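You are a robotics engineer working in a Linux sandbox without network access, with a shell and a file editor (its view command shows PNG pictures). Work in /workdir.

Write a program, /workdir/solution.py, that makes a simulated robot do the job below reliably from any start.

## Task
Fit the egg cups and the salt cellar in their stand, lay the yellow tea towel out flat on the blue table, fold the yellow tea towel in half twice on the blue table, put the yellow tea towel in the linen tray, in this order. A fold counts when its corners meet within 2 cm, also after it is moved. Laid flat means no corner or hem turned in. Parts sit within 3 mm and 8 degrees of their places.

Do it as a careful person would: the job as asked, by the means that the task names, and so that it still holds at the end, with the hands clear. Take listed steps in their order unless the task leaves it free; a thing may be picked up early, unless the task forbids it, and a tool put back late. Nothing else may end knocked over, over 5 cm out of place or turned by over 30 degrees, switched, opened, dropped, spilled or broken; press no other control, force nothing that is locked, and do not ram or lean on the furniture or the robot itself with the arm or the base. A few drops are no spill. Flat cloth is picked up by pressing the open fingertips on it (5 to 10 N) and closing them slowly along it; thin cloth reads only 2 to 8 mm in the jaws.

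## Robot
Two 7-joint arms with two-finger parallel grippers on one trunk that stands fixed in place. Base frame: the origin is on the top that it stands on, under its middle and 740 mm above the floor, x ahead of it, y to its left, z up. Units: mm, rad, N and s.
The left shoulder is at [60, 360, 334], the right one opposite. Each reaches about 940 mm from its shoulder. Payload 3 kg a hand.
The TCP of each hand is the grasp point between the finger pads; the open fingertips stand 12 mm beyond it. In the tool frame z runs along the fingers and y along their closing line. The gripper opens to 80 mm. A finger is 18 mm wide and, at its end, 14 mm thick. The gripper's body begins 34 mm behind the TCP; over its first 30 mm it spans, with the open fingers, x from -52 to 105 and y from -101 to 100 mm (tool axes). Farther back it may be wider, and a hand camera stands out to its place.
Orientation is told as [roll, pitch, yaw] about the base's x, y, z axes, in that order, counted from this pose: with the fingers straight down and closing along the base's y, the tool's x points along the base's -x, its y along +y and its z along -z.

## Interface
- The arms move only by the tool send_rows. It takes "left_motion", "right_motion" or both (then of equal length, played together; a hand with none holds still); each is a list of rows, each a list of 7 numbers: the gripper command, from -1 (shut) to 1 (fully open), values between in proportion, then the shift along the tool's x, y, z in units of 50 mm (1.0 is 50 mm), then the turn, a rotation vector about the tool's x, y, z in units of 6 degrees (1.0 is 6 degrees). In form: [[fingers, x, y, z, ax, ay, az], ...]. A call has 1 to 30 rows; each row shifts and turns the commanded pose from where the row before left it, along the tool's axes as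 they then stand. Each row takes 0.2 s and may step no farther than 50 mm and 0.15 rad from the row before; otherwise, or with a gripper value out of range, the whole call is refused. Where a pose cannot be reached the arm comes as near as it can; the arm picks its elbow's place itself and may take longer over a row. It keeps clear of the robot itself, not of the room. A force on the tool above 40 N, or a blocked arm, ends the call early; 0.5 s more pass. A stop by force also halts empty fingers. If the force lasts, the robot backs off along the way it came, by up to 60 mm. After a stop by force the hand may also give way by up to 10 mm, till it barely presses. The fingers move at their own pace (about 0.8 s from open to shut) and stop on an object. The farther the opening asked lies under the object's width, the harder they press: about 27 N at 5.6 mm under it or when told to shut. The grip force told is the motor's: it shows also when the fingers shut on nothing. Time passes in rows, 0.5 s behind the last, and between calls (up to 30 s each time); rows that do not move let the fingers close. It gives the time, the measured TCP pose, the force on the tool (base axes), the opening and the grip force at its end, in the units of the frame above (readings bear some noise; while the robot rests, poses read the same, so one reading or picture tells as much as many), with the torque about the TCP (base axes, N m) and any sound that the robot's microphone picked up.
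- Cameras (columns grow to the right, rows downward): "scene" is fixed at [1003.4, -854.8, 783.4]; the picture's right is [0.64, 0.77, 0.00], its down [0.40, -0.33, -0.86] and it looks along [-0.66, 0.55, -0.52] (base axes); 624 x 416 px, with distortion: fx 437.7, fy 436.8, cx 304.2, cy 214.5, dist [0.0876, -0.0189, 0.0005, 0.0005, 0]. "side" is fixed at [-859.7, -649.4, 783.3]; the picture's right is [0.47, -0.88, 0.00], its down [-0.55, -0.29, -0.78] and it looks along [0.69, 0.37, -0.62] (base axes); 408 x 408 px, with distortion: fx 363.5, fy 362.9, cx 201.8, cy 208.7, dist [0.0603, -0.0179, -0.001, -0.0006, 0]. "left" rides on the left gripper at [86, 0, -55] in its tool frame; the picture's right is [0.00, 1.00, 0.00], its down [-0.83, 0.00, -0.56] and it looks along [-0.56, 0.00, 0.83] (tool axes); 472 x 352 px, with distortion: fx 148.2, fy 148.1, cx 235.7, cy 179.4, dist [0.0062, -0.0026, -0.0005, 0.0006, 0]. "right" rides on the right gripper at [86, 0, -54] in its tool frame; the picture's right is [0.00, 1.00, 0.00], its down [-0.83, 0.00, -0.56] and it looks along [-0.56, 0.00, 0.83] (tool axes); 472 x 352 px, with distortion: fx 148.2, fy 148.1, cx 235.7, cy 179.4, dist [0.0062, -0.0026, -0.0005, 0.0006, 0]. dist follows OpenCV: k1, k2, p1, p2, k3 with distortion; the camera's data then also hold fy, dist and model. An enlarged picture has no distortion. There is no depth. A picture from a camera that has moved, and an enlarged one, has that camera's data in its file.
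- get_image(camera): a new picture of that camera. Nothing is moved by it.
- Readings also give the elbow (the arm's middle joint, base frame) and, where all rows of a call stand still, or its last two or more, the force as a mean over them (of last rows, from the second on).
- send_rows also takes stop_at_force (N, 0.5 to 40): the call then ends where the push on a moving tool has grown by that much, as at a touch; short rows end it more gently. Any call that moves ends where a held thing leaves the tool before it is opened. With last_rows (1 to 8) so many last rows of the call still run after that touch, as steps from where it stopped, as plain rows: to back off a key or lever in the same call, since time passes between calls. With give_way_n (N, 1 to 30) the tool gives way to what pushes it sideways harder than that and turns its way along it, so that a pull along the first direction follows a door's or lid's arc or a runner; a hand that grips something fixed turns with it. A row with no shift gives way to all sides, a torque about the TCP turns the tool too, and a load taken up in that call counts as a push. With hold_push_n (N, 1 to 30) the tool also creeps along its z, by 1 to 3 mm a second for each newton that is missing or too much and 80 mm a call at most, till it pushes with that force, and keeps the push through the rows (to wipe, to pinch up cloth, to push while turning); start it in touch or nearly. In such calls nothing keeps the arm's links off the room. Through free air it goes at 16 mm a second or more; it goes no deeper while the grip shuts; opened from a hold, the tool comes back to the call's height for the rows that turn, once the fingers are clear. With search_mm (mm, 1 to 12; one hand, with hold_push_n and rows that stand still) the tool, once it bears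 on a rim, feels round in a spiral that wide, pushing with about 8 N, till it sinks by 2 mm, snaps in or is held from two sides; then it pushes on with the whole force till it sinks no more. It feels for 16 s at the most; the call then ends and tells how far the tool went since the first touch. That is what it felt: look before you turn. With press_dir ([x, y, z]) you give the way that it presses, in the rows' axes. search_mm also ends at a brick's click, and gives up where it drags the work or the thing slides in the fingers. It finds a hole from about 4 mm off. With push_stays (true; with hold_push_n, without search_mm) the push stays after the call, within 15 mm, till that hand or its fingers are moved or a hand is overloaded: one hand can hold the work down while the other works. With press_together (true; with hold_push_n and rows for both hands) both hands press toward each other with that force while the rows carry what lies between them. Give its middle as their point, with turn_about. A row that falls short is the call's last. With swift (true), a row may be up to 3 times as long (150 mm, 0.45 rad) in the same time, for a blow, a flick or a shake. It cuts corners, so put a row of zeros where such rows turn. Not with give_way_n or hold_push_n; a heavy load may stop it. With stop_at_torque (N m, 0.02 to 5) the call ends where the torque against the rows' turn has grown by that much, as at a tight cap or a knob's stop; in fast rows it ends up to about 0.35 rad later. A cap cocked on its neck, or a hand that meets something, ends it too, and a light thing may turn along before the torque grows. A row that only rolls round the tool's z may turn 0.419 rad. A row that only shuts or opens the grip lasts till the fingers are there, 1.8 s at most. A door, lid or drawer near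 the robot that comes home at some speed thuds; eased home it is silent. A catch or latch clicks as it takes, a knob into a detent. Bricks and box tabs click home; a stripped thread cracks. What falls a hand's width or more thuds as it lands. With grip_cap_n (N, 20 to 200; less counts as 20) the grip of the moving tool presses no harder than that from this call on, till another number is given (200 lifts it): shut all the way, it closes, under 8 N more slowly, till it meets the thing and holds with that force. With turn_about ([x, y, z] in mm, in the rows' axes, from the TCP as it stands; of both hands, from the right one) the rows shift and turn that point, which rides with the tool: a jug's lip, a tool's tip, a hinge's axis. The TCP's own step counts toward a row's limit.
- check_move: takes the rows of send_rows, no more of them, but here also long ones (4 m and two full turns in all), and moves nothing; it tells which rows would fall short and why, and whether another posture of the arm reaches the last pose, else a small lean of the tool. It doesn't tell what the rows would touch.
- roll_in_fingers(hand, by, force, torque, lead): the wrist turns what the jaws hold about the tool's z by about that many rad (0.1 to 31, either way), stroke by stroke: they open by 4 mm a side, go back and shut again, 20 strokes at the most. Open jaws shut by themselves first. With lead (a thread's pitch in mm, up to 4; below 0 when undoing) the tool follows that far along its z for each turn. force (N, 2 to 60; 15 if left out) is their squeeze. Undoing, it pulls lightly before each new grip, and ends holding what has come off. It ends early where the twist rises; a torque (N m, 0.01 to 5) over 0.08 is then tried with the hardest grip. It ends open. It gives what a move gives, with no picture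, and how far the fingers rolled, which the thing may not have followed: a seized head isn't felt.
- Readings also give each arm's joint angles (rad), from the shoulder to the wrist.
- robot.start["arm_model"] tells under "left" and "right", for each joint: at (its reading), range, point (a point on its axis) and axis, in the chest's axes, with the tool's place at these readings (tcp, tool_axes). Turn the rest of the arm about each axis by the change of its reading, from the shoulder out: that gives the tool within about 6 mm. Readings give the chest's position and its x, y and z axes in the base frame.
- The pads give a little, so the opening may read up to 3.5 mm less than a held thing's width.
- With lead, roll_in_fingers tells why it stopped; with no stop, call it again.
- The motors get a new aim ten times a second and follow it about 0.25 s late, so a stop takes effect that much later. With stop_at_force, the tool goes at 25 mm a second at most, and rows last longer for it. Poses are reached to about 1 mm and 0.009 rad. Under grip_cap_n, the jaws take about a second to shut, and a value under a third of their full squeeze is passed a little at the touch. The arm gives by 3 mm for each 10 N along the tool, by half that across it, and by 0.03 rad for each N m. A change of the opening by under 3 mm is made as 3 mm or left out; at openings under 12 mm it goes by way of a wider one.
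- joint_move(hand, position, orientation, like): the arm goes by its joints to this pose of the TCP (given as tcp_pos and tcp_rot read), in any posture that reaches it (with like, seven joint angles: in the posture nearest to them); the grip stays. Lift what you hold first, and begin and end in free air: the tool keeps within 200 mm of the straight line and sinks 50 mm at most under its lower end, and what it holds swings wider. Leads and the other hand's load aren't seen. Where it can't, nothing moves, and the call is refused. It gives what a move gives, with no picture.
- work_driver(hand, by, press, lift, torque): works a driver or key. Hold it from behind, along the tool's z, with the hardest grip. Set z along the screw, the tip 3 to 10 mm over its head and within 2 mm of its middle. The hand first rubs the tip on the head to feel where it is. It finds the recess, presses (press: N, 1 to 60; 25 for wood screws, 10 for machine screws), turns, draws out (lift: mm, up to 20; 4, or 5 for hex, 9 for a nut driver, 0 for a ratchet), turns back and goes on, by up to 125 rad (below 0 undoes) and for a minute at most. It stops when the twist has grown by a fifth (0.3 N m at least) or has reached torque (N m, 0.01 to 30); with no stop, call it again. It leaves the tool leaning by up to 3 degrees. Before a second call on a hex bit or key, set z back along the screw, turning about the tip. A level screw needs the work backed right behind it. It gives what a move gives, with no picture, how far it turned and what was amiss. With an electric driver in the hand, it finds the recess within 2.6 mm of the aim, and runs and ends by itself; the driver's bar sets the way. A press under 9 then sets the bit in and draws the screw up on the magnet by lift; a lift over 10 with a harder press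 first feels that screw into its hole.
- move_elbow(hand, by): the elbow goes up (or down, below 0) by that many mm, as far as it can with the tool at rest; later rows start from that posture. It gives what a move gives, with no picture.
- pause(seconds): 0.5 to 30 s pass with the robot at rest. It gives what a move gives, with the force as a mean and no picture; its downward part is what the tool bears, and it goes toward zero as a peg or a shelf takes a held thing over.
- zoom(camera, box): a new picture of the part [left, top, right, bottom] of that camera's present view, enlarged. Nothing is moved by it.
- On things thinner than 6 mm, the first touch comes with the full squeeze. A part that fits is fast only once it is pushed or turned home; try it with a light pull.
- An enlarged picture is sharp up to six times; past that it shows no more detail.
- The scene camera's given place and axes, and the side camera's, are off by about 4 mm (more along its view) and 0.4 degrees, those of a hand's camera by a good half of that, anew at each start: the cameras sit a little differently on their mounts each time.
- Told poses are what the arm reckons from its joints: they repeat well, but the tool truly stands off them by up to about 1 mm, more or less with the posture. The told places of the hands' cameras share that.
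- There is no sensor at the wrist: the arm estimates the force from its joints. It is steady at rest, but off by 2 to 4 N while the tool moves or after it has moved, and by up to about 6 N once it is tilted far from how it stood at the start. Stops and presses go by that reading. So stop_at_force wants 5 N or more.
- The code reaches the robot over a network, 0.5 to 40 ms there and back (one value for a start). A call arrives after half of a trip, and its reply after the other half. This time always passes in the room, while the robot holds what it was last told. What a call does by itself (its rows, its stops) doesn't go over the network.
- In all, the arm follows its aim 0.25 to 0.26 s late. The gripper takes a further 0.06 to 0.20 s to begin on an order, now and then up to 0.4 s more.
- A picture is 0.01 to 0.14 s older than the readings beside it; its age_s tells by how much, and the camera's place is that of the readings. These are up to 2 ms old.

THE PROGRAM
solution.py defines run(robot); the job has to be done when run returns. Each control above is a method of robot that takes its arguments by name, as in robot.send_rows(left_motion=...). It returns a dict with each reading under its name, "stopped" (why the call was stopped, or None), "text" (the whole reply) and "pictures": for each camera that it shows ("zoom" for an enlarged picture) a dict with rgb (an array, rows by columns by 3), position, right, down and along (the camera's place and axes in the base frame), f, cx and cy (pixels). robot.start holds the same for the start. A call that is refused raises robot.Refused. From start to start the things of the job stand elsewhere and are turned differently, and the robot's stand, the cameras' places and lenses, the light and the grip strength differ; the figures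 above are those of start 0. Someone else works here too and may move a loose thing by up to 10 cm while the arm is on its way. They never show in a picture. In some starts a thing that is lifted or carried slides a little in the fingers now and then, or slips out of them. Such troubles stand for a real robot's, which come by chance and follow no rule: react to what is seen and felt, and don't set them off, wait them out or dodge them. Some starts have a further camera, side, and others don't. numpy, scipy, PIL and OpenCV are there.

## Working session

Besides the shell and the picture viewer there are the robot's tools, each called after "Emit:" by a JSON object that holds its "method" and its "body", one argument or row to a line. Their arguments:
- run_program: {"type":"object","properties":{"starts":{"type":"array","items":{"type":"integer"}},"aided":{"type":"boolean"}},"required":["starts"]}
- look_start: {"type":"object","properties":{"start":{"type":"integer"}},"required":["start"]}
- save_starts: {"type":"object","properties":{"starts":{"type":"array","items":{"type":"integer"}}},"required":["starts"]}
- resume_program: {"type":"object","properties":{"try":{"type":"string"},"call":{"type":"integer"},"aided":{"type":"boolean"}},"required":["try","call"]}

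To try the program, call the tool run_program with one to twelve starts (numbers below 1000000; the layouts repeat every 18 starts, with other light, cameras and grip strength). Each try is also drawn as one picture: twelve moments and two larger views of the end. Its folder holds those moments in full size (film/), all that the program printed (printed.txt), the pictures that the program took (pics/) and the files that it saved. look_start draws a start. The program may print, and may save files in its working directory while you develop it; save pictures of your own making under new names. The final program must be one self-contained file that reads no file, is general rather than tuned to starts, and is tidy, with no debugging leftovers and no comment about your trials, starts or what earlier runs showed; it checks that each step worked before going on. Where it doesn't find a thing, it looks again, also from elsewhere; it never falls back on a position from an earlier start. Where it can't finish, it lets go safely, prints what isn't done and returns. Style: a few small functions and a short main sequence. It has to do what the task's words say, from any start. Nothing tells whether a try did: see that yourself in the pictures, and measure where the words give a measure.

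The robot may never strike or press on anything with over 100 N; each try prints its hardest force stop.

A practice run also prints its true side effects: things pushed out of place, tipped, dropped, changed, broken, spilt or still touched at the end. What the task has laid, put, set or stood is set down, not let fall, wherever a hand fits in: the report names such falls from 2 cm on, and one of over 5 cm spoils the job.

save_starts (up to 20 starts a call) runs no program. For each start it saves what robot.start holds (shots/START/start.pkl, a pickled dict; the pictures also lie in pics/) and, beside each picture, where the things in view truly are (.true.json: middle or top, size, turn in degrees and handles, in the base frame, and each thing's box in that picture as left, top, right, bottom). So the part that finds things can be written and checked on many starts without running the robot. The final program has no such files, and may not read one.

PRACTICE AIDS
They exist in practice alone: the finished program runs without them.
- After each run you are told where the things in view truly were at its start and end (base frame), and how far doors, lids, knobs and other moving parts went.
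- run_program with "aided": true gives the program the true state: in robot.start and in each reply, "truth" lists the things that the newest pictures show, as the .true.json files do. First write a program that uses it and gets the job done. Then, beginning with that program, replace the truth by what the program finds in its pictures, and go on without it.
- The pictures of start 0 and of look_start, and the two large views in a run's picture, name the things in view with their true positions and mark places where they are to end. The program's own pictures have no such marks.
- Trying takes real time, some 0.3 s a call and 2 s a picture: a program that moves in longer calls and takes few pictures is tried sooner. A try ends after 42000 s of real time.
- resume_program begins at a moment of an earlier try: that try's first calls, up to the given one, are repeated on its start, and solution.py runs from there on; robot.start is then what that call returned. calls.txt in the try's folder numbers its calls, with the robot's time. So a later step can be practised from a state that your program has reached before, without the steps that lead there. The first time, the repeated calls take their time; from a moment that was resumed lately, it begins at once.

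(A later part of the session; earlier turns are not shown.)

```bash
cd /workdir/dev; cat parts/a_motion.py parts/f1_tray.py
```

```text
import contextlib
import dataclasses
import itertools

import cv2
import numpy as np
from scipy import ndimage, optimize
from scipy.spatial.transform import Rotation

HANDS = ("left", "right")
OTHER = {"left": "right", "right": "left"}
SHOULDER = {"left": np.array([60.0, 360.0, 334.0]), "right": np.array([60.0, -360.0, 334.0])}
SIDE = {"left": 1.0, "right": -1.0}
DOWN = np.diag([-1.0, 1.0, -1.0])
UP = np.array([0.0, 0.0, 1.0])
QUARTERS = np.array([(-1, 1), (1, 1), (1, -1), (-1, -1)], float)
RANDOM = np.random.default_rng(0)


class Trouble(Exception):
    """A step did not work."""


# ---------------------------------------------------------------- geometry

def unit(v):
    v = np.asarray(v, float)
    return v / np.maximum(np.linalg.norm(v, axis=-1, keepdims=True), 1e-9)


def length(v):
    return np.linalg.norm(v, axis=-1)


def heading(angle):
    return np.stack([np.cos(angle), np.sin(angle)], -1)


def angle_of(v):
    return np.arctan2(v[..., 1], v[..., 0])


def across(v):
    """The vector turned a quarter turn to the left."""
    return np.stack([-v[..., 1], v[..., 0]], -1)


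def lifted(xy, z=0.0):
    xy = np.asarray(xy, float)
    return np.concatenate([xy, np.broadcast_to(np.asarray(z, float)[..., None], xy[..., :1].shape)], -1)


def turned(v, angle):
    return np.asarray(v, float) @ np.array([heading(angle), across(heading(angle))])


def lattice(low, high, step):
    return np.dstack(np.meshgrid(*[np.arange(a, b, step) for a, b in zip(low, high)], indexing="ij"))


def wrap(angle, near=0.0, period=2 * np.pi):
    return (angle - near + period / 2) % period + near - period / 2


def pose(xy, z, yaw, lean=(0.0, 0.0)):
    """A hand's pose: the TCP, the heading of its camera, and the way its fingers lean (rad)."""
    return np.array([xy[0], xy[1], z, yaw, lean[0], lean[1]], float)


def shifted(p, dx=0.0, dy=0.0, dz=0.0):
    return p + np.array([dx, dy, dz, 0.0, 0.0, 0.0])


def axes_of(p):
    """The tool's axes, as columns, of one pose or of several."""
    _, _, _, yaw, lean_x, lean_y = np.reshape(p, (-1, 6)).T
    turn = Rotation.from_rotvec(np.c_[lean_y, -lean_x, 0 * yaw]) * Rotation.from_rotvec(yaw[:, None] * UP)
    return (turn.as_matrix() @ DOWN).reshape(*np.shape(p)[:-1], 3, 3)


def bearing(hand, xy):
    """The direction of a point as seen from an arm's foot."""
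    return wrap(angle_of(np.asarray(xy)[..., :2] - SHOULDER[hand][:2]), -0.7)


def wrist_yaw(hand, xy, yaw):
    """The yaw, give or take whole turns, that lies within the wrist's range at that point."""
    return wrap(yaw, bearing(hand, xy) - 0.785 * SIDE[hand])


# ---------------------------------------------------------------- the robot

class Rig:
    """The robot, with the poses and openings that its hands were last told."""

    def __init__(self, robot):
        self.robot = robot
        self.state = robot.start
        self.aim = {h: self.measured(h, bearing(h, self.state[h + "_tcp_pos"]) - 0.785 * SIDE[h]) for h in HANDS}
        self.opening = {h: min(self.width(h), 80.0) if self.width(h) > 15 else 0.0 for h in HANDS}
        self.camera_error = {h: np.zeros(2) for h in HANDS}
        self.last_posture = {}

    def call(self, name, **arguments):
        try:
            reply = getattr(self.robot, name)(**arguments)
        except self.robot.Refused as refusal:
            raise Trouble(f"{name} was refused: {refusal}") from refusal
        if "left_tcp_pos" in reply:
            self.state = reply
        return reply

    def measured(self, hand, near=None):
        axes = Rotation.from_euler("xyz", self.state[hand + "_tcp_rot"]).as_matrix() @ DOWN
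        lean = unit(axes[:2, 2]) * np.arctan2(length(axes[:2, 2]), -axes[2, 2])
        twist = axes_of(pose((0, 0), 0, 0, lean)).T @ axes
        yaw = wrap(np.arctan2(twist[0, 1], twist[0, 0]), self.aim[hand][3] if near is None else near)
        return np.array([*self.state[hand + "_tcp_pos"], yaw, *lean])

    def width(self, hand):
        return self.state[hand + "_width"]

    def force(self, hand):
        return np.array(self.state[hand + "_wrist_force"])

    def holds(self, hand, force=1.0):
        return self.opening[hand] == 0 and self.width(hand) > 1.2 and self.state[hand + "_grip_force"] > force

    def track(self, paths, step, turn=0.14):
        """The poses, one for each row, by which the hands go through their paths in step with each other."""
        track = {h: [self.aim[h]] for h in paths}
        for goals in zip(*paths.values()):
            legs = {h: g - track[h][-1] for h, g in zip(paths, goals)}
            count = max(max(length(d[:3]) / step, length(d[3:]) / turn) for d in legs.values())
            shares = np.linspace(0, 1, max(1, int(np.ceil(count - 1e-6))) + 1)[1:, None]
            for h, d in legs.items():
                track[h] += list(track[h][-1] + shares * d)
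        return {h: np.array(poses[1:]) for h, poses in track.items()}

    def rows(self, track):
        rows = {}
        for h, poses in track.items():
            poses = np.vstack([self.aim[h], poses])
            axes = axes_of(poses)
            back = axes[:-1].transpose(0, 2, 1)
            shifts = (back @ np.diff(poses[:, :3], axis=0)[..., None])[..., 0] / 50
            turns = Rotation.from_matrix(back @ axes[1:]).as_rotvec() / np.radians(6)
            rows[h + "_motion"] = np.c_[np.full(len(shifts), self.opening[h] / 40 - 1), shifts, turns].tolist()
        return rows

    def misses(self, track):
        """How far the hands are from each row of a track."""
        return np.max([length(poses[:, :3] - self.state[h + "_tcp_pos"]) for h, poses in track.items()], axis=0)

    def move(self, paths, step=48.0, **options):
        """Takes each hand through its list of poses. Tells why it stopped early, else None."""
        track = self.track(paths, step)
        for first in range(0, len(self.misses(track)), 30):
            part = {h: poses[first:first + 30] for h, poses in track.items()}
            reply = self.call("send_rows", **self.rows(part), **options)
            allowed = 2.5 if any("short" in key or "reach" in key for key in reply) else 9.0
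            why = reply["stopped"] or ("a row fell short" if self.misses(part)[-1] > allowed else None)
            for h, poses in part.items():
                self.aim[h] = self.measured(h, (self.aim[h][3] + poses[-1, 3]) / 2) if why else poses[-1]
            if why:
                return why
        return None

    def go(self, paths, step=48.0):
        """Like move, but sees to it that the hands arrive."""
        track = self.track(paths, step)
        for _ in range(5):
            why = self.move(track, step)
            rising = all(poses[-1, 2] > self.aim[h][2] + 5 for h, poses in track.items())
            if why and "short" not in why and "left the tool" not in why and not ("force" in why and rising):
                raise Trouble(why)
            misses = self.misses(track)
            if misses[-1] < 4:
                return
            self.aim.update({h: self.measured(h) for h in track})
            track = {h: poses[min(misses.argmin() + 1, len(poses) - 1):] for h, poses in track.items()}
        raise Trouble("a hand cannot get to its place")

    def shift(self, hands, dx=0.0, dy=0.0, dz=0.0, step=48.0):
        self.go({h: [shifted(self.aim[h], dx, dy, dz)] for h in hands}, step)

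    def rise(self, hands, dz, step=14.0):
        """Lifts hands off what they pressed on; that may take more than one try."""
        goals = {h: [shifted(self.aim[h], dz=dz)] for h in hands}
        if self.move(goals, step) and self.move(goals, step):
            self.go(goals, step)

    def given(self, hand):
        return self.measured(hand)[2] - self.aim[hand][2]

    def come_down(self, poses):
        """Brings hands to poses in free air, and reckons their heights from where they then truly stand."""
        self.go({h: [p] for h, p in poses.items()}, step=20.0)
        self.aim.update({h: shifted(self.aim[h], dz=self.given(h)) for h in poses})

    def press(self, depths):
        """Lowers hands in small steps, till the arms give by that much; each millimetre is about 2 N."""
        wanted = {h: depth * (1 - length(self.aim[h][4:]) / 2) + np.clip(self.given(h), -1.0, 0.8) for h, depth in depths.items()}
        most = {h: self.force(h)[2] + 1 + 2 * depth for h, depth in depths.items()}
        for _ in range(12):
            steps = {h: np.clip(wanted[h] - self.given(h), 0, 1.5 - length(self.aim[h][4:])) * (self.force(h)[2] < most[h]) for h in depths}
            if max(steps.values()) < 0.4:
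                break
            if why := self.move({h: [shifted(self.aim[h], dz=-d)] for h, d in steps.items()}, 0.4):
                return why
        return None

    def raise_elbows(self, hands=HANDS):
        """Brings back up the elbows that have swung out to a side."""
        for h in hands:
            elbow = (self.state[h + "_elbow"] - SHOULDER[h])[:2]
            if abs(across(heading(bearing(h, self.aim[h]))) @ elbow) > 35:
                self.call("move_elbow", hand=h, by=200)

    def jaws(self, openings, drift=None):
        """Takes the fingers through lists of openings; the hands drift by so much for each millimetre of these."""
        rows = {h: [] for h in openings}
        for h, widths in openings.items():
            for width in widths:
                shift = drift[h] * (width - self.opening[h]) if drift else np.zeros(3)
                rows[h].append([float(width) / 40 - 1, *(shift @ axes_of(self.aim[h]) / 50).tolist(), 0, 0, 0])
                self.opening[h], self.aim[h] = float(width), shifted(self.aim[h], *shift)
        why = self.call("send_rows", **{h + "_motion": r for h, r in rows.items()})["stopped"]
        if why:
            self.aim.update({h: self.measured(h) for h in rows})
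            self.opening.update({h: min(self.width(h), 80.0) for h in rows if self.state[h + "_grip_force"] < 2})
        return why

    def can(self, paths):
        try:
            return "short" not in self.call("check_move", **self.rows(self.track(paths, 400.0, 1.2)))["text"]
        except Trouble:
            return False

    def grip(self, hands, opening):
        return self.jaws({h: [opening] for h in hands})


# ---------------------------------------------------------------- moving the tray

TRAY_ASIDE = np.array([180.0, 508.0, 0.0])
TRAY_FLOOR = 5.0


def see_tray(rig, table):
    """Looks down on the tray, from further places if it is not where it was."""
    centre, angle = table.tray
    for spot, reach in ((centre, 170), ((150.0, 380.0), 240), ((150.0, 150.0), 240)):
        if hover(rig, table, "left", np.maximum(spot, (120, 0)), 350, -np.pi / 2):
            view = look(rig, "left", square(table.at(spot), 90 + reach, 15))
            found = TRAY.fit([view], table.at(centre), angle + table.angle)
            if found[2] < 0.6:
                found = TRAY.find([view], lambda grid, _: length(table.of(grid) - spot) < reach)
            if found[2] > 0.4:
                table.tray = table.of(found[0]), wrap(found[1] - table.angle, 0.7, np.pi)
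                return view
    raise Trouble("the tray is not to be seen")


def rim_poses(table, places):
    """The left hand's poses on the rim of a long side while the tray goes through places: x, y and turn."""
    options = []
    for turn, pitch, along in itertools.product((0.0, np.pi), (0.0, 0.15, -0.2, -0.4), (0.0, 40.0, 80.0)):
        points = table.at([place[:2] + turned((along, -113.0), place[2]) for place in places])
        yaws = places[:, 2] + table.angle + turn
        middles = bearing("left", points) - 0.785
        yaws = yaws + 2 * np.pi * np.round((middles - yaws).mean() / (2 * np.pi))
        poses = np.array([pitched(point, 29.0, yaw, pitch) for point, yaw in zip(points, yaws)])
        crowding = 45 - gap(hand_balls(poses[:, :3], axes_of(poses)), np.vstack([MAST_BALLS, foot_balls("left")]))
        cost = strain("left", poses) + np.maximum(0, crowding) + 200 * np.maximum(0, abs(yaws - middles) - 2.4)
        options.append((cost.max() + 20 * abs(pitch) + along / 10, poses))
    return min(options, key=lambda option: option[0])[1]


def slide_tray(rig, table, *places):
    """Takes the tray by its rim and slides it through places, as often as it takes to get it to the last one."""
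    hand = "left"
    rest(rig, table, "right")
    for _ in range(5):
        see_tray(rig, table)
        miss = np.r_[table.tray] - places[-1]
        if length(miss[:2]) < 15 and abs(miss[2]) < 0.08:
            return
        places = places if length(miss[:2]) > 60 else places[-1:]
        corners = np.array([np.r_[table.tray], *places])
        way = np.vstack([np.linspace(a, b, 4, endpoint=False) for a, b in zip(corners, corners[1:])] + [corners[-1]])
        poses = rim_poses(table, way)
        joints, costs = present_space(rig, table, hand).best_postures(shifted(poses[0], dz=100)[None, None])
        if not np.isfinite(costs[0]) or not travel(rig, table, hand, joints[0]):
            break
        poses[:, 3] += wrap(poses[0, 3], rig.aim[hand][3]) - poses[0, 3]
        rig.opening[hand] = 32.0
        rig.go({hand: [shifted(poses[0], dz=23)]}, step=18.0)
        if not rig.move({hand: [poses[0]]}, stop_at_force=10.0):
            rig.grip([hand], 0.0)
            if rig.holds(hand):
                rig.move({hand: list(poses[1:])}, step=16.0)
                table.tray = (way[k := length(poses - rig.aim[hand]).argmin(), :2], way[k, 2])
            rig.aim[hand] = rig.measured(hand)
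            rig.grip([hand], 20.0)
        rig.rise([hand], 130, step=26.0)
    raise Trouble("the tray cannot be brought to its place")
```

```bash
cd /workdir/dev; cat u.py; cat t114.py; cat devlib.py; cat ../runs/097_start288/printed.txt; tail -3 ../runs/097_start288/calls.txt; for s in 285 289 293 295; do echo $s; cat ../runs/097_start$s/printed.txt; tail -1 ../runs/097_start$s/calls.txt; done
```

```text
from t112 import *
import importlib.util
from scipy.spatial.transform import Rotation
open('/tmp/sol.py','w').write(''.join(open(f).read() for f in sorted(glob.glob('parts/*.py'))))
sp=importlib.util.spec_from_file_location('sol','/tmp/sol.py'); S=importlib.util.module_from_spec(sp); sys.modules['sol']=S; sp.loader.exec_module(S)
def tool(j):
    A=np.array([j[k] for k in('right','down','along')]).T@S.CAMERA_AXES; return np.array(j['position'])-A@S.CAMERA_PLACE,A
def hiding(self,j,h):
    grid=np.dstack(np.meshgrid(*[np.arange(0,n,4.)+1.5 for n in self.size])); rays=S.unit(S.lifted((grid-self.matrix[2:])/self.matrix[:2],1.)@self.axes)
    x,y,z=np.moveaxis(rays@tool(j)[1],-1,0); return cv2.resize(((-x>1.05*z)&(abs(y)<-.8*x)|(-x>2*z)).astype('f4'),tuple(self.size))
S.View.hiding=hiding
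def view(f): j=cam(f); j['rgb']=cv2.imread(f)[:,:,::-1]; return S.View(j,j)
def num(f): return int(os.path.basename(f).split('_')[0])
from t112 import *
import importlib.util
sp=importlib.util.spec_from_file_location('sol','../solution.py'); S=importlib.util.module_from_spec(sp); sys.modules['sol']=S; sp.loader.exec_module(S)
S.View.hiding=lambda self,st,h: np.zeros(self.size[::-1],'f4')
def view(f): j=cam(f); j['rgb']=cv2.imread(f)[:,:,::-1]; return S.View(j,None)
def num(f): return int(os.path.basename(f).split('_')[0])
tiles=[]
for s in map(int,sys.argv[2:]):
    P,fs=pairs('../runs/%s_start%d'%(sys.argv[1],s)); T=S.Table(*frame(s)); paired={f for p in P for f in p}; last=-9
    for i,f in enumerate(fs):
        j=cam(f); q=T.of(np.array(j['position']))
        if f in paired or not i or fs[i-1] not in paired or abs(j['position'][2]-405)>8 or q[1]>220 or num(f)-num(fs[i-1])<25: continue
        v=view(f); c,a,pl=S.TRAY.fit([v],T.at(S.TRAY_BEHIND[:2]),S.TRAY_BEHIND[2]+T.angle); T.tray=T.of(c),S.wrap(a-T.angle,.7,np.pi)
        try: p=S.towel_in_tray(v,T)
        except S.Trouble: continue
        try: S.check_folds(p); ok='ok'
        except S.Trouble: ok='REDO'
        print(s,num(f),'%.2f'%pl,ok,'m%.1f'%p.misfit(S.TWICE_FOLDED),p.curls.round(1),p.sides.round())
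        r=top([f],s,(-125,-75),(135,265),1.1,10.); cv2.putText(r,'%d %s'%(s,ok),(5,20),0,.6,(0,0,255),2); tiles.append(r)
while len(tiles)%5: tiles.append(0*tiles[0])
cv2.imwrite('v.png',np.vstack([np.hstack(tiles[i:i+5]) for i in range(0,len(tiles),5)]))

# ======================= development only
import os, time, builtins, traceback, pickle
np.set_printoptions(precision=1, suppress=True, linewidth=200, formatter={'float': lambda v: '%.1f' % v, 'int': lambda v: '%d' % v})
def log(*a):
    with open('log.txt', 'a') as f: builtins.print(*a, file=f)
def rep(*a):
    log('REP',*a)
    with open('rep.txt','a') as f: builtins.print(*a,file=f)
def S(a): return str(np.round(np.asarray(a,float)).astype(int).tolist()).replace(' ','')
try: START = int(os.getcwd().split('start')[-1])
except Exception: START = 0
VAR = START // 18
class Dev:
    truth = {}; n = 0; t0 = time.time(); k = 0; tag = ''; table = None; cams = {}
def note_truth(r):
    for name in {t['name'] for t in r.get('truth') or []}:
        Dev.truth[name] = [t for t in r['truth'] if t['name'] == name]
_call = Rig.call
def dev_call(self, name, **k):
    t = time.time(); r = _call(self, name, **k); note_truth(r); Dev.n += 1
    if name == 'check_move':
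        if 'short' in r['text']: log('#%d' % Dev.n, 'check', r['text'][:260].replace('\n', ' | '))
    elif name in ('zoom','get_image'):
        p=next(iter(r['pictures'].values())) if name=='get_image' else r['pictures']['zoom']; Dev.k+=1; f='s%02d_%s_%s'%(Dev.k,Dev.tag,k['camera'][0])
        cv2.imwrite(f+'.png',np.ascontiguousarray(p['rgb'][:,:,::-1])); log('#%d'%Dev.n,f)
        pickle.dump(({a:b for a,b in p.items() if a!='rgb'},{a:b for a,b in self.state.items() if a not in('pictures','truth')},dict(Dev.truth)),open(f+'.pkl','wb'))
    elif 'left_tcp_pos' in r:
        hs = [h for h in HANDS if h + '_motion' in k or k.get('hand') == h] or list(HANDS); T=Dev.table
        def P(h):
            m=self.measured(h); return np.r_[T.of(m),m[2],np.degrees(m[3]-T.angle),np.degrees(m[4:]@T.axes.T)] if T else np.r_[m[:3],np.degrees(m[3:])]
        log('#%d' % Dev.n, name[:9], 't', r['t'], *['%s %s F%s w%s/%s q%s e%s' % (h[0], P(h), S(r[h + '_wrist_force']), r[h + '_width'], r[h + '_grip_force'], str([round(float(v), 2) for v in r[h + '_joint angles']]).replace(' ', ''), S(r[h + '_elbow'])) for h in hs],
            (r['stopped'] or '')[:90], *[(a, r[a]) for a in r if name!='move_elbow' and any(w in a for w in('reach','short','sound','heard'))])
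        if r['stopped'] and 'its limit' in r['stopped']: rep('!%s #%d'%(r['stopped'].split(' at ')[1][:5],Dev.n),Dev.tag)
    return r
Rig.call = dev_call
def snap(rig, tag, xy=(190,100), z=0, r=380, cam='scene'):
    old=Dev.tag; Dev.tag=tag
    if cam not in Dev.cams: Dev.cams[cam] = rig.robot.start['pictures'].get(cam) or rig.call('get_image', camera=cam)['pictures'][cam]
    p = Dev.cams[cam]; d = np.r_[Dev.table.at(xy),z] - p['position']; z = d @ p['along']; u = p['f'] * (d @ p['right']) / z + p['cx']; v = p['f'] * (d @ p['down']) / z + p['cy']; w = p['f'] * r / z
    H, W = p['rgb'].shape[:2]; w=min(w,W/2); u=np.clip(u,w,W-w); v=np.clip(v,w*H/W,H-w*H/W)
    rig.call('zoom', camera=cam, box=[float(u - w), float(v - w * H / W), float(u + w), float(v + w * H / W)]); Dev.tag=old
def guarded(f):
    def run(robot):
        note_truth(robot.start)
        try: f(robot)
        except Exception as e:
            log(traceback.format_exc()); rep('EXC #%d'%Dev.n, repr(e)[:150], [x.name for x in traceback.extract_tb(e.__traceback__)][2:])
        log('REAL', int(time.time() - Dev.t0))
    return run
def true_table():
    t=Dev.truth['blue table'][0]; Dev.table=Table(t['top'][:2],wrap(np.radians(t['yaw'])+np.pi/2)); return Dev.table
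def tw(): return Dev.truth['yellow tea towel'][0]
def tc(): c=np.array(tw()['own_corners']); return np.c_[Dev.table.of(c),c[:,2]]
def tell(tag,*more):
    if 'yellow tea towel' not in Dev.truth: return rep(tag,*more)
    c=tc(); rep(tag,'#%d'%Dev.n,tw()['lies_open'],'top',int(tw()['top_z']),S([length(c[i]-c[i-1]) for i in range(4)]),*more); log('corners',S(c))
def gaps(): c=tc(); return S([length(c[i]-c[j]) for i,j in((0,3),(1,2),(0,1),(2,3),(0,2),(1,3))])
def watch(name,after=None):
    f=globals()[name]
    def g(*a,**k):
        old=Dev.tag; Dev.tag=name if name not in('survey','towel_on_table','pinch','stretch') else old; log('>>',name)
        try: r=f(*a,**k)
        finally: Dev.tag=old
        if after: after(r,*a,**k)
        return r
    globals()[name]=g
395 682.7 s zoom
396 683.7 s joint_move
397 683.7 s zoom
285
Looking again, because the part is not in the fingers
Looking again, because the part is not in the fingers
537 937.2 s zoom
289
Looking again, because the part is not in the fingers
Looking again, because the part is not in the fingers
Looking again, because stopped in row 3 (right hand): the force on the tool passed its limit at 62 N (the readings are from after the stop); the commanded pose is now the measured one
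Looking again, because stopped in row 2 (right hand): the force on the tool passed its limit at 51 N (the readings are from after the stop); the commanded pose is now the measured one
Looking again, because stopped in row 4 (right hand): the force on the tool passed its limit at 52 N (the readings are from after the stop); the commanded pose is now the measured one
Looking again, because stopped in row 3 (right hand): the force on the tool passed its limit at 62 N (the readings are from after the stop); the commanded pose is now the measured one
Looking again, because the part is not in the fingers
Looking again, because the part is not in the fingers
Looking again, because the part is not in the fingers
1082 2346.1 s zoom
293
Beginning again with the towel, because the folds have not held
Beginning again with the towel, because the folds have not held
Beginning again with the towel, because the towel hangs twisted
1214 2211.8 s zoom
295
Beginning again with the towel, because the towel hangs twisted
Beginning again with the towel, because the folds have not held
Beginning again with the towel, because the towel hangs twisted
883 1579.9 s zoom
```

```bash
cd /workdir/dev; python3 t114.py 097 285 288 289 293 295 286 287 291 300; cat t118.py
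```

```text
285 578 0.86 ok m3.4 [2.8 6.1 2.8 2.7] [185. 257. 182. 258.]
288 435 0.86 ok m1.6 [1.2 4.4 4.2 2.3] [180. 255. 178. 257.]
289 1160 0.88 ok m2.4 [1.7 4.6 1.6 2.4] [179. 252. 179. 254.]
293 490 0.88 REDO m4.3 [ 1.8 11.8  2.8  5.7] [186. 252. 179. 258.]
293 886 0.81 REDO m5.9 [ 1.6 15.8 12.3  5.8] [182. 256. 185. 263.]
293 1295 0.82 ok m2.9 [1.2 5.6 3.5 2.9] [180. 252. 181. 257.]
295 560 0.86 REDO m7.6 [ 3.2  9.2 17.1  4.8] [179. 259. 187. 268.]
295 939 0.87 ok m2.7 [0.7 7.6 6.9 3.4] [177. 253. 180. 258.]
286 410 0.89 ok m1.4 [5.5 3.2 1.4 2.3] [180. 254. 178. 255.]
287 399 0.87 ok m2.9 [4.  1.2 4.3 1.9] [182. 256. 179. 261.]
291 469 0.89 ok m3.2 [2.4 4.5 7.8 5.9] [185. 257. 180. 261.]
300 443 0.89 ok m1.8 [4.  2.9 2.  1.6] [178. 253. 179. 255.]
import glob,re,numpy as np
R=[]
for d in sorted(glob.glob('../runs/088_start*')+glob.glob('../runs/09[35]_start*')):
    flat=None; C=None; row=None
    for l in open(d+'/log.txt'):
        if l.startswith('   C '): C=np.array(eval(l[5:]),float)
        if 'FLAT' in l: flat=eval(re.search(r'z(\[[^]]*\])',l).group(1))
        if l.startswith('>> fold_again') and C is not None and flat:
            r=np.argsort(C[:,1]); top=r[0] if C[r[0],2]<C[r[1],2] else r[1]; third=r[0]+r[1]-top
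            bot=[k for k in r[2:] if {k,top} in({0,1},{2,3})][0]; sec=r[2]+r[3]-bot; row=[int(d.split('start')[1]),flat[2],C[top,2]]; ks=[sec,third,top]; F1=np.r_[(C[sec]-C[bot])[:2],(C[top]-C[third])[:2]]
        if l.startswith('corners'): C=np.array(eval(l[8:]),float)
        if l.startswith('REP F2') and row: f2=C[ks]-C[bot]
        if l.startswith('REP LD') and row:
            ld=(C[ks]-C[bot])[:,[1,0,2]]*[-1,1,1]; print(row[0],'L%d'%(row[0]%18),'flat',row[1],'over %d'%row[2],'F1',F1.astype(int).tolist(),'F2',f2.astype(int).tolist(),'LD',ld.astype(int).tolist()); R.append((f2,ld)); row=None
R=np.array(R); print(R.mean(0).round(1).tolist(),R.std(0).round(1).tolist())
```

View /workdir/dev/v.png

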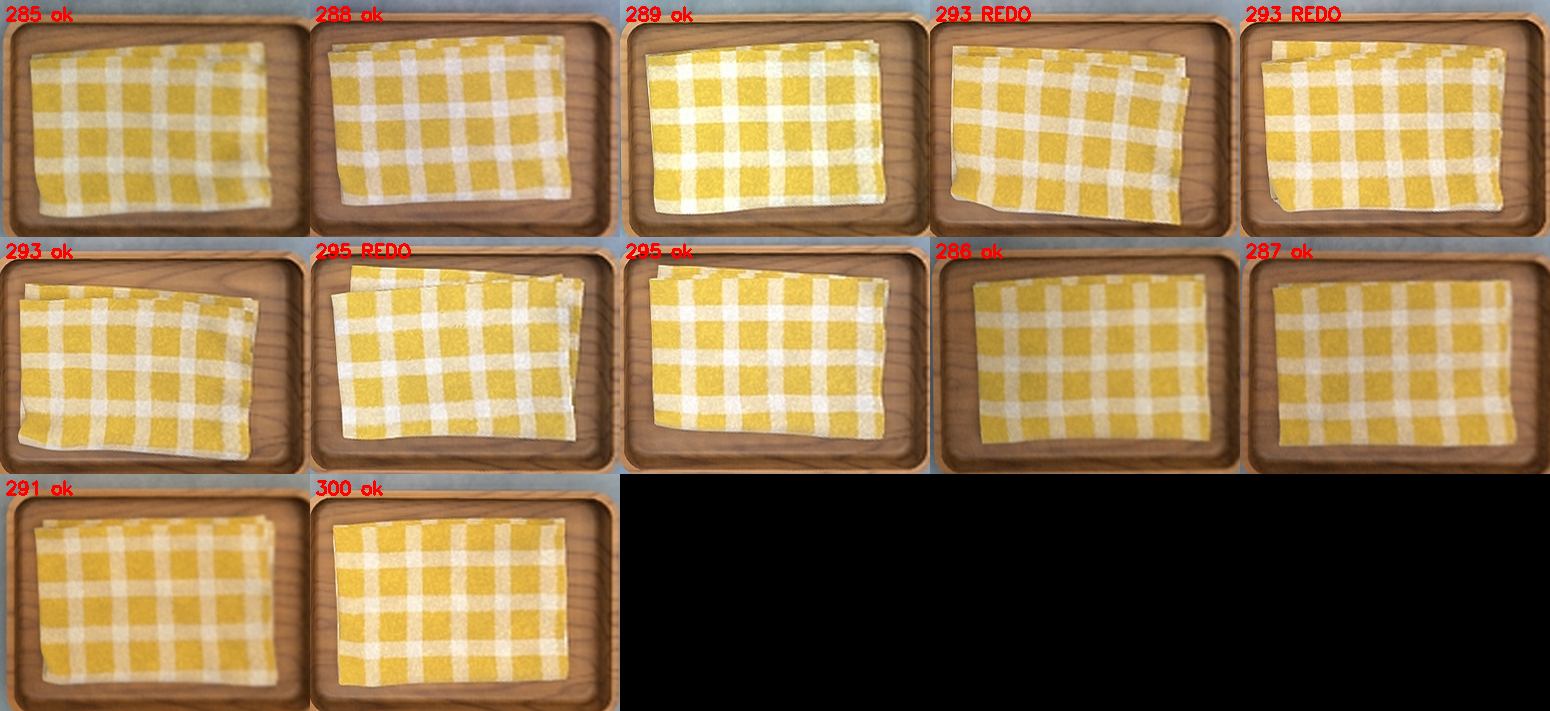

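```bash
cd /workdir/dev; python3 t118.py; cat t112.py; cat t117.py
```

```text
204 L6 flat 6 over -4 F1 [-2, 0, 2, 2] F2 [[-2, 2, -2], [-18, -1, 5], [4, -3, 0]] LD [[-1, -1, -3], [-7, 2, 5], [-5, 4, -1]]
205 L7 flat 13 over -5 F1 [-2, -8, -4, 1] F2 [[0, -7, 4], [1, -8, 6], [-7, -12, 18]] LD [[-4, 2, 3], [-21, 3, 4], [-25, -4, 20]]
212 L14 flat 10 over -16 F1 [1, -7, -13, 3] F2 [[2, -5, 8], [5, -9, 8], [-5, -14, 16]] LD [[-4, 0, 10], [-16, 1, 6], [-25, -5, 16]]
216 L0 flat 1 over -8 F1 [2, -1, -1, 2] F2 [[3, -1, 1], [10, -13, 3], [6, -15, 10]] LD [[3, 2, 2], [-7, 2, 3], [-7, -1, 9]]
218 L2 flat 1 over -8 F1 [1, 1, -1, -5] F2 [[1, 2, 1], [5, -10, 5], [0, -12, 12]] LD [[1, 1, 2], [-9, 2, 3], [-10, -1, 8]]
220 L4 flat 6 over -11 F1 [1, 1, -3, 0] F2 [[2, 1, 2], [5, -9, 3], [-2, -8, 8]] LD [[2, 2, 2], [-4, 2, 4], [-4, -2, 9]]
226 L10 flat 1 over -8 F1 [5, 2, 3, -4] F2 [[5, 3, 1], [13, -7, 7], [7, -6, 6]] LD [[3, 5, 2], [-3, 3, 3], [1, -4, 5]]
227 L11 flat 4 over -10 F1 [1, 7, -5, -8] F2 [[1, 8, 2], [8, -3, 3], [1, -3, 15]] LD [[2, 6, 2], [-10, 8, 4], [-10, 6, 15]]
231 L15 flat 1 over -10 F1 [2, 1, 1, -6] F2 [[2, 2, 1], [11, -13, 11], [5, -11, 9]] LD [[2, 2, 2], [-2, -1, 4], [0, -6, 5]]
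235 L1 flat 1 over 1 F1 [1, 3, 2, -5] F2 [[2, 3, 6], [5, -10, 4], [1, -9, 5]] LD [[0, 3, 3], [-11, 4, 5], [-12, 1, 7]]
234 L0 flat 1 over -5 F1 [2, -5, -4, 5] F2 [[1, -4, 2], [-2, -3, 5], [-8, -9, 6]] LD [[-3, 3, 2], [-18, 2, 6], [-13, -7, 6]]
236 L2 flat 1 over -4 F1 [1, 10, 0, -9] F2 [[0, 9, 1], [5, 11, 3], [-8, 15, 3]] LD [[1, 10, 1], [-3, 11, 3], [-5, 12, 4]]
239 L5 flat 1 over -7 F1 [-4, -10, -2, 1] F2 [[1, -5, 11], [1, -4, 13], [-7, -7, 11]] LD [[-6, -1, 13], [-13, 2, 11], [-15, -2, 11]]
242 L8 flat 3 over 0 F1 [4, -3, -1, 3] F2 [[4, -1, 1], [3, -1, 4], [-1, -6, 7]] LD [[2, 3, 2], [-4, 0, 4], [-4, -6, 6]]
246 L12 flat 1 over -2 F1 [-3, 7, 4, -8] F2 [[-4, 7, -2], [-6, -1, 8], [-2, 6, 8]] LD [[3, -2, -1], [3, -11, 5], [3, 2, 6]]
247 L13 flat 1 over -8 F1 [0, -2, -2, 0] F2 [[1, -3, 2], [1, 1, 3], [-2, -2, 6]] LD [[-2, 3, 1], [-13, 10, 3], [-14, 6, 5]]
251 L17 flat 5 over -6 F1 [-1, 2, 0, -4] F2 [[-1, 4, 1], [5, -2, 3], [1, -5, 12]] LD [[0, 6, 1], [-7, 8, 2], [-6, 2, 9]]
234 L0 flat 9 over -5 F1 [-1, 9, -5, -8] F2 [[0, 10, 4], [11, 0, 6], [1, 7, 13]] LD [[0, 10, 3], [-6, 10, 7], [-7, 5, 13]]
248 L14 flat 1 over -5 F1 [1, 5, 0, -7] F2 [[0, 4, 3], [9, -8, 1], [6, -9, 11]] LD [[1, 3, 2], [2, 2, 3], [4, 2, 6]]
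254 L2 flat 1 over -2 F1 [1, 10, -4, -8] F2 [[1, 10, 1], [5, 3, 3], [-6, 9, 7]] LD [[4, 10, 1], [-4, 12, 3], [-8, 10, 6]]
255 L3 flat 1 over -8 F1 [2, -1, 0, 0] F2 [[2, -1, 1], [6, -4, 2], [6, -6, 7]] LD [[-2, 0, 1], [-23, 7, 2], [-18, 3, 2]]
258 L6 flat 1 over -7 F1 [-1, 11, 2, -7] F2 [[-1, 8, -3], [5, -4, 3], [5, 10, 3]] LD [[3, -1, -4], [-3, -8, 2], [-4, 6, 2]]
260 L8 flat 1 over 0 F1 [-1, -2, -1, 3] F2 [[0, -3, 2], [5, -8, 2], [-6, -7, 6]] LD [[-1, 4, 2], [-8, 4, 3], [-9, 0, 5]]
261 L9 flat 11 over -10 F1 [1, 5, 0, -7] F2 [[1, 7, 2], [-3, 15, 1], [-6, 15, 14]] LD [[2, 7, 2], [-14, 19, 1], [-14, 17, 13]]
262 L10 flat 5 over -2 F1 [2, 5, 2, -5] F2 [[2, 5, 3], [6, -1, 2], [5, -1, 7]] LD [[2, 6, 3], [-3, 7, 7], [-2, -4, 9]]
[[[0.9, 2.2, 2.1], [3.8, -3.6, 4.6], [-0.5, -3.3, 8.8]], [[0.3, 3.3, 2.2], [-8.2, 4.0, 4.1], [-8.4, 1.4, 7.8]]] [[[1.8, 4.9, 2.9], [6.2, 6.5, 2.9], [5.0, 8.6, 4.3]], [[2.6, 3.4, 3.2], [6.5, 6.0, 2.1], [7.4, 5.9, 4.7]]]
import sys,glob,json,os,numpy as np,cv2
def frame(s):
    l=s%18
    if l in(2,4,6,8,11,13,16,17): return np.array([210.,-100]),0.
    return (np.array([290.,134]) if l in(0,5,7,15) else np.array([290.,205])),-np.pi/4
def cam(f):
    j=json.load(open(f[:-4]+'.json')); j=j.get('camera',j) if isinstance(j.get('camera'),dict) else j; return j
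def top(fs,s,lo,hi,step,z=3.):
    c,a=frame(s); ax=np.array([[np.cos(a),np.sin(a)],[-np.sin(a),np.cos(a)]])
    g=np.dstack(np.meshgrid(np.arange(hi[0],lo[0],-step),np.arange(hi[1],lo[1],-step),indexing='ij')); P=np.dstack([c+g@ax,np.full(g.shape[:2],z)])
    tot=0;W=1e-12
    for f in fs:
        j=cam(f); im=cv2.imread(f); d=P-j['position']; zz=d@j['along']; u=j['f']*(d@j['right'])/zz+j['cx']; v=j['f']*(d@j['down'])/zz+j['cy']
        ok=(u>=0)&(u<im.shape[1]-1)&(v>=0)&(v<im.shape[0]-1)&(zz>0); w=ok*(-d[...,2]/np.linalg.norm(d,axis=-1))**30
        tot=tot+w[...,None]*cv2.remap(im,u.astype('f4'),v.astype('f4'),cv2.INTER_CUBIC); W=W+w
    return (tot/W[...,None]).astype('u1')
def pairs(d):
    fs=sorted(glob.glob(d+'/pics/*_zoom.png'),key=lambda f:int(os.path.basename(f).split('_')[0])); n=[int(os.path.basename(f).split('_')[0]) for f in fs]
    return [(fs[i],fs[i+1]) for i in range(len(fs)-1) if n[i+1]==n[i]+1 and cam(fs[i])['position'][2]<450 and np.linalg.norm(np.subtract(cam(fs[i])['position'],cam(fs[i+1])['position']))>80],fs
if __name__=='__main__':
    rows=[]
    for s in map(int,sys.argv[2:]):
        P,fs=pairs('../runs/%s_start%d'%(sys.argv[1],s))
        r=np.hstack([top(P[-4],s,(-30,-200),(420,400),1.25)]+[top(p,s,(-30,-190),(420,290),1.25) for p in P[-3:-2]]+[top(P[-2],s,(-30,-60),(420,290),1.25)])
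        cv2.putText(r,str(s),(5,20),0,.6,(0,0,255),2); rows.append(r)
    cv2.imwrite('v.png',np.vstack(rows))
import sys,glob,os,cv2,numpy as np
d='../runs/%s_start%s'%tuple(sys.argv[1:3]); a,b=map(int,sys.argv[3:5]); W=int(sys.argv[5]) if len(sys.argv)>5 else 310
num=lambda f:int(os.path.basename(f).split('_')[0]); T=[]
for f in sorted(glob.glob(d+'/pics/*.png'),key=num):
    if a<=num(f)<=b: t=cv2.resize(cv2.imread(f),(W,W*3//4),interpolation=cv2.INTER_AREA); cv2.putText(t,os.path.basename(f)[:-4],(5,18),0,.55,(0,0,255),2); T.append(t)
n=1560//W
while len(T)%n: T.append(0*T[0])
cv2.imwrite('v.png',np.vstack([np.hstack(T[i:i+n]) for i in range(0,len(T),n)]))
```

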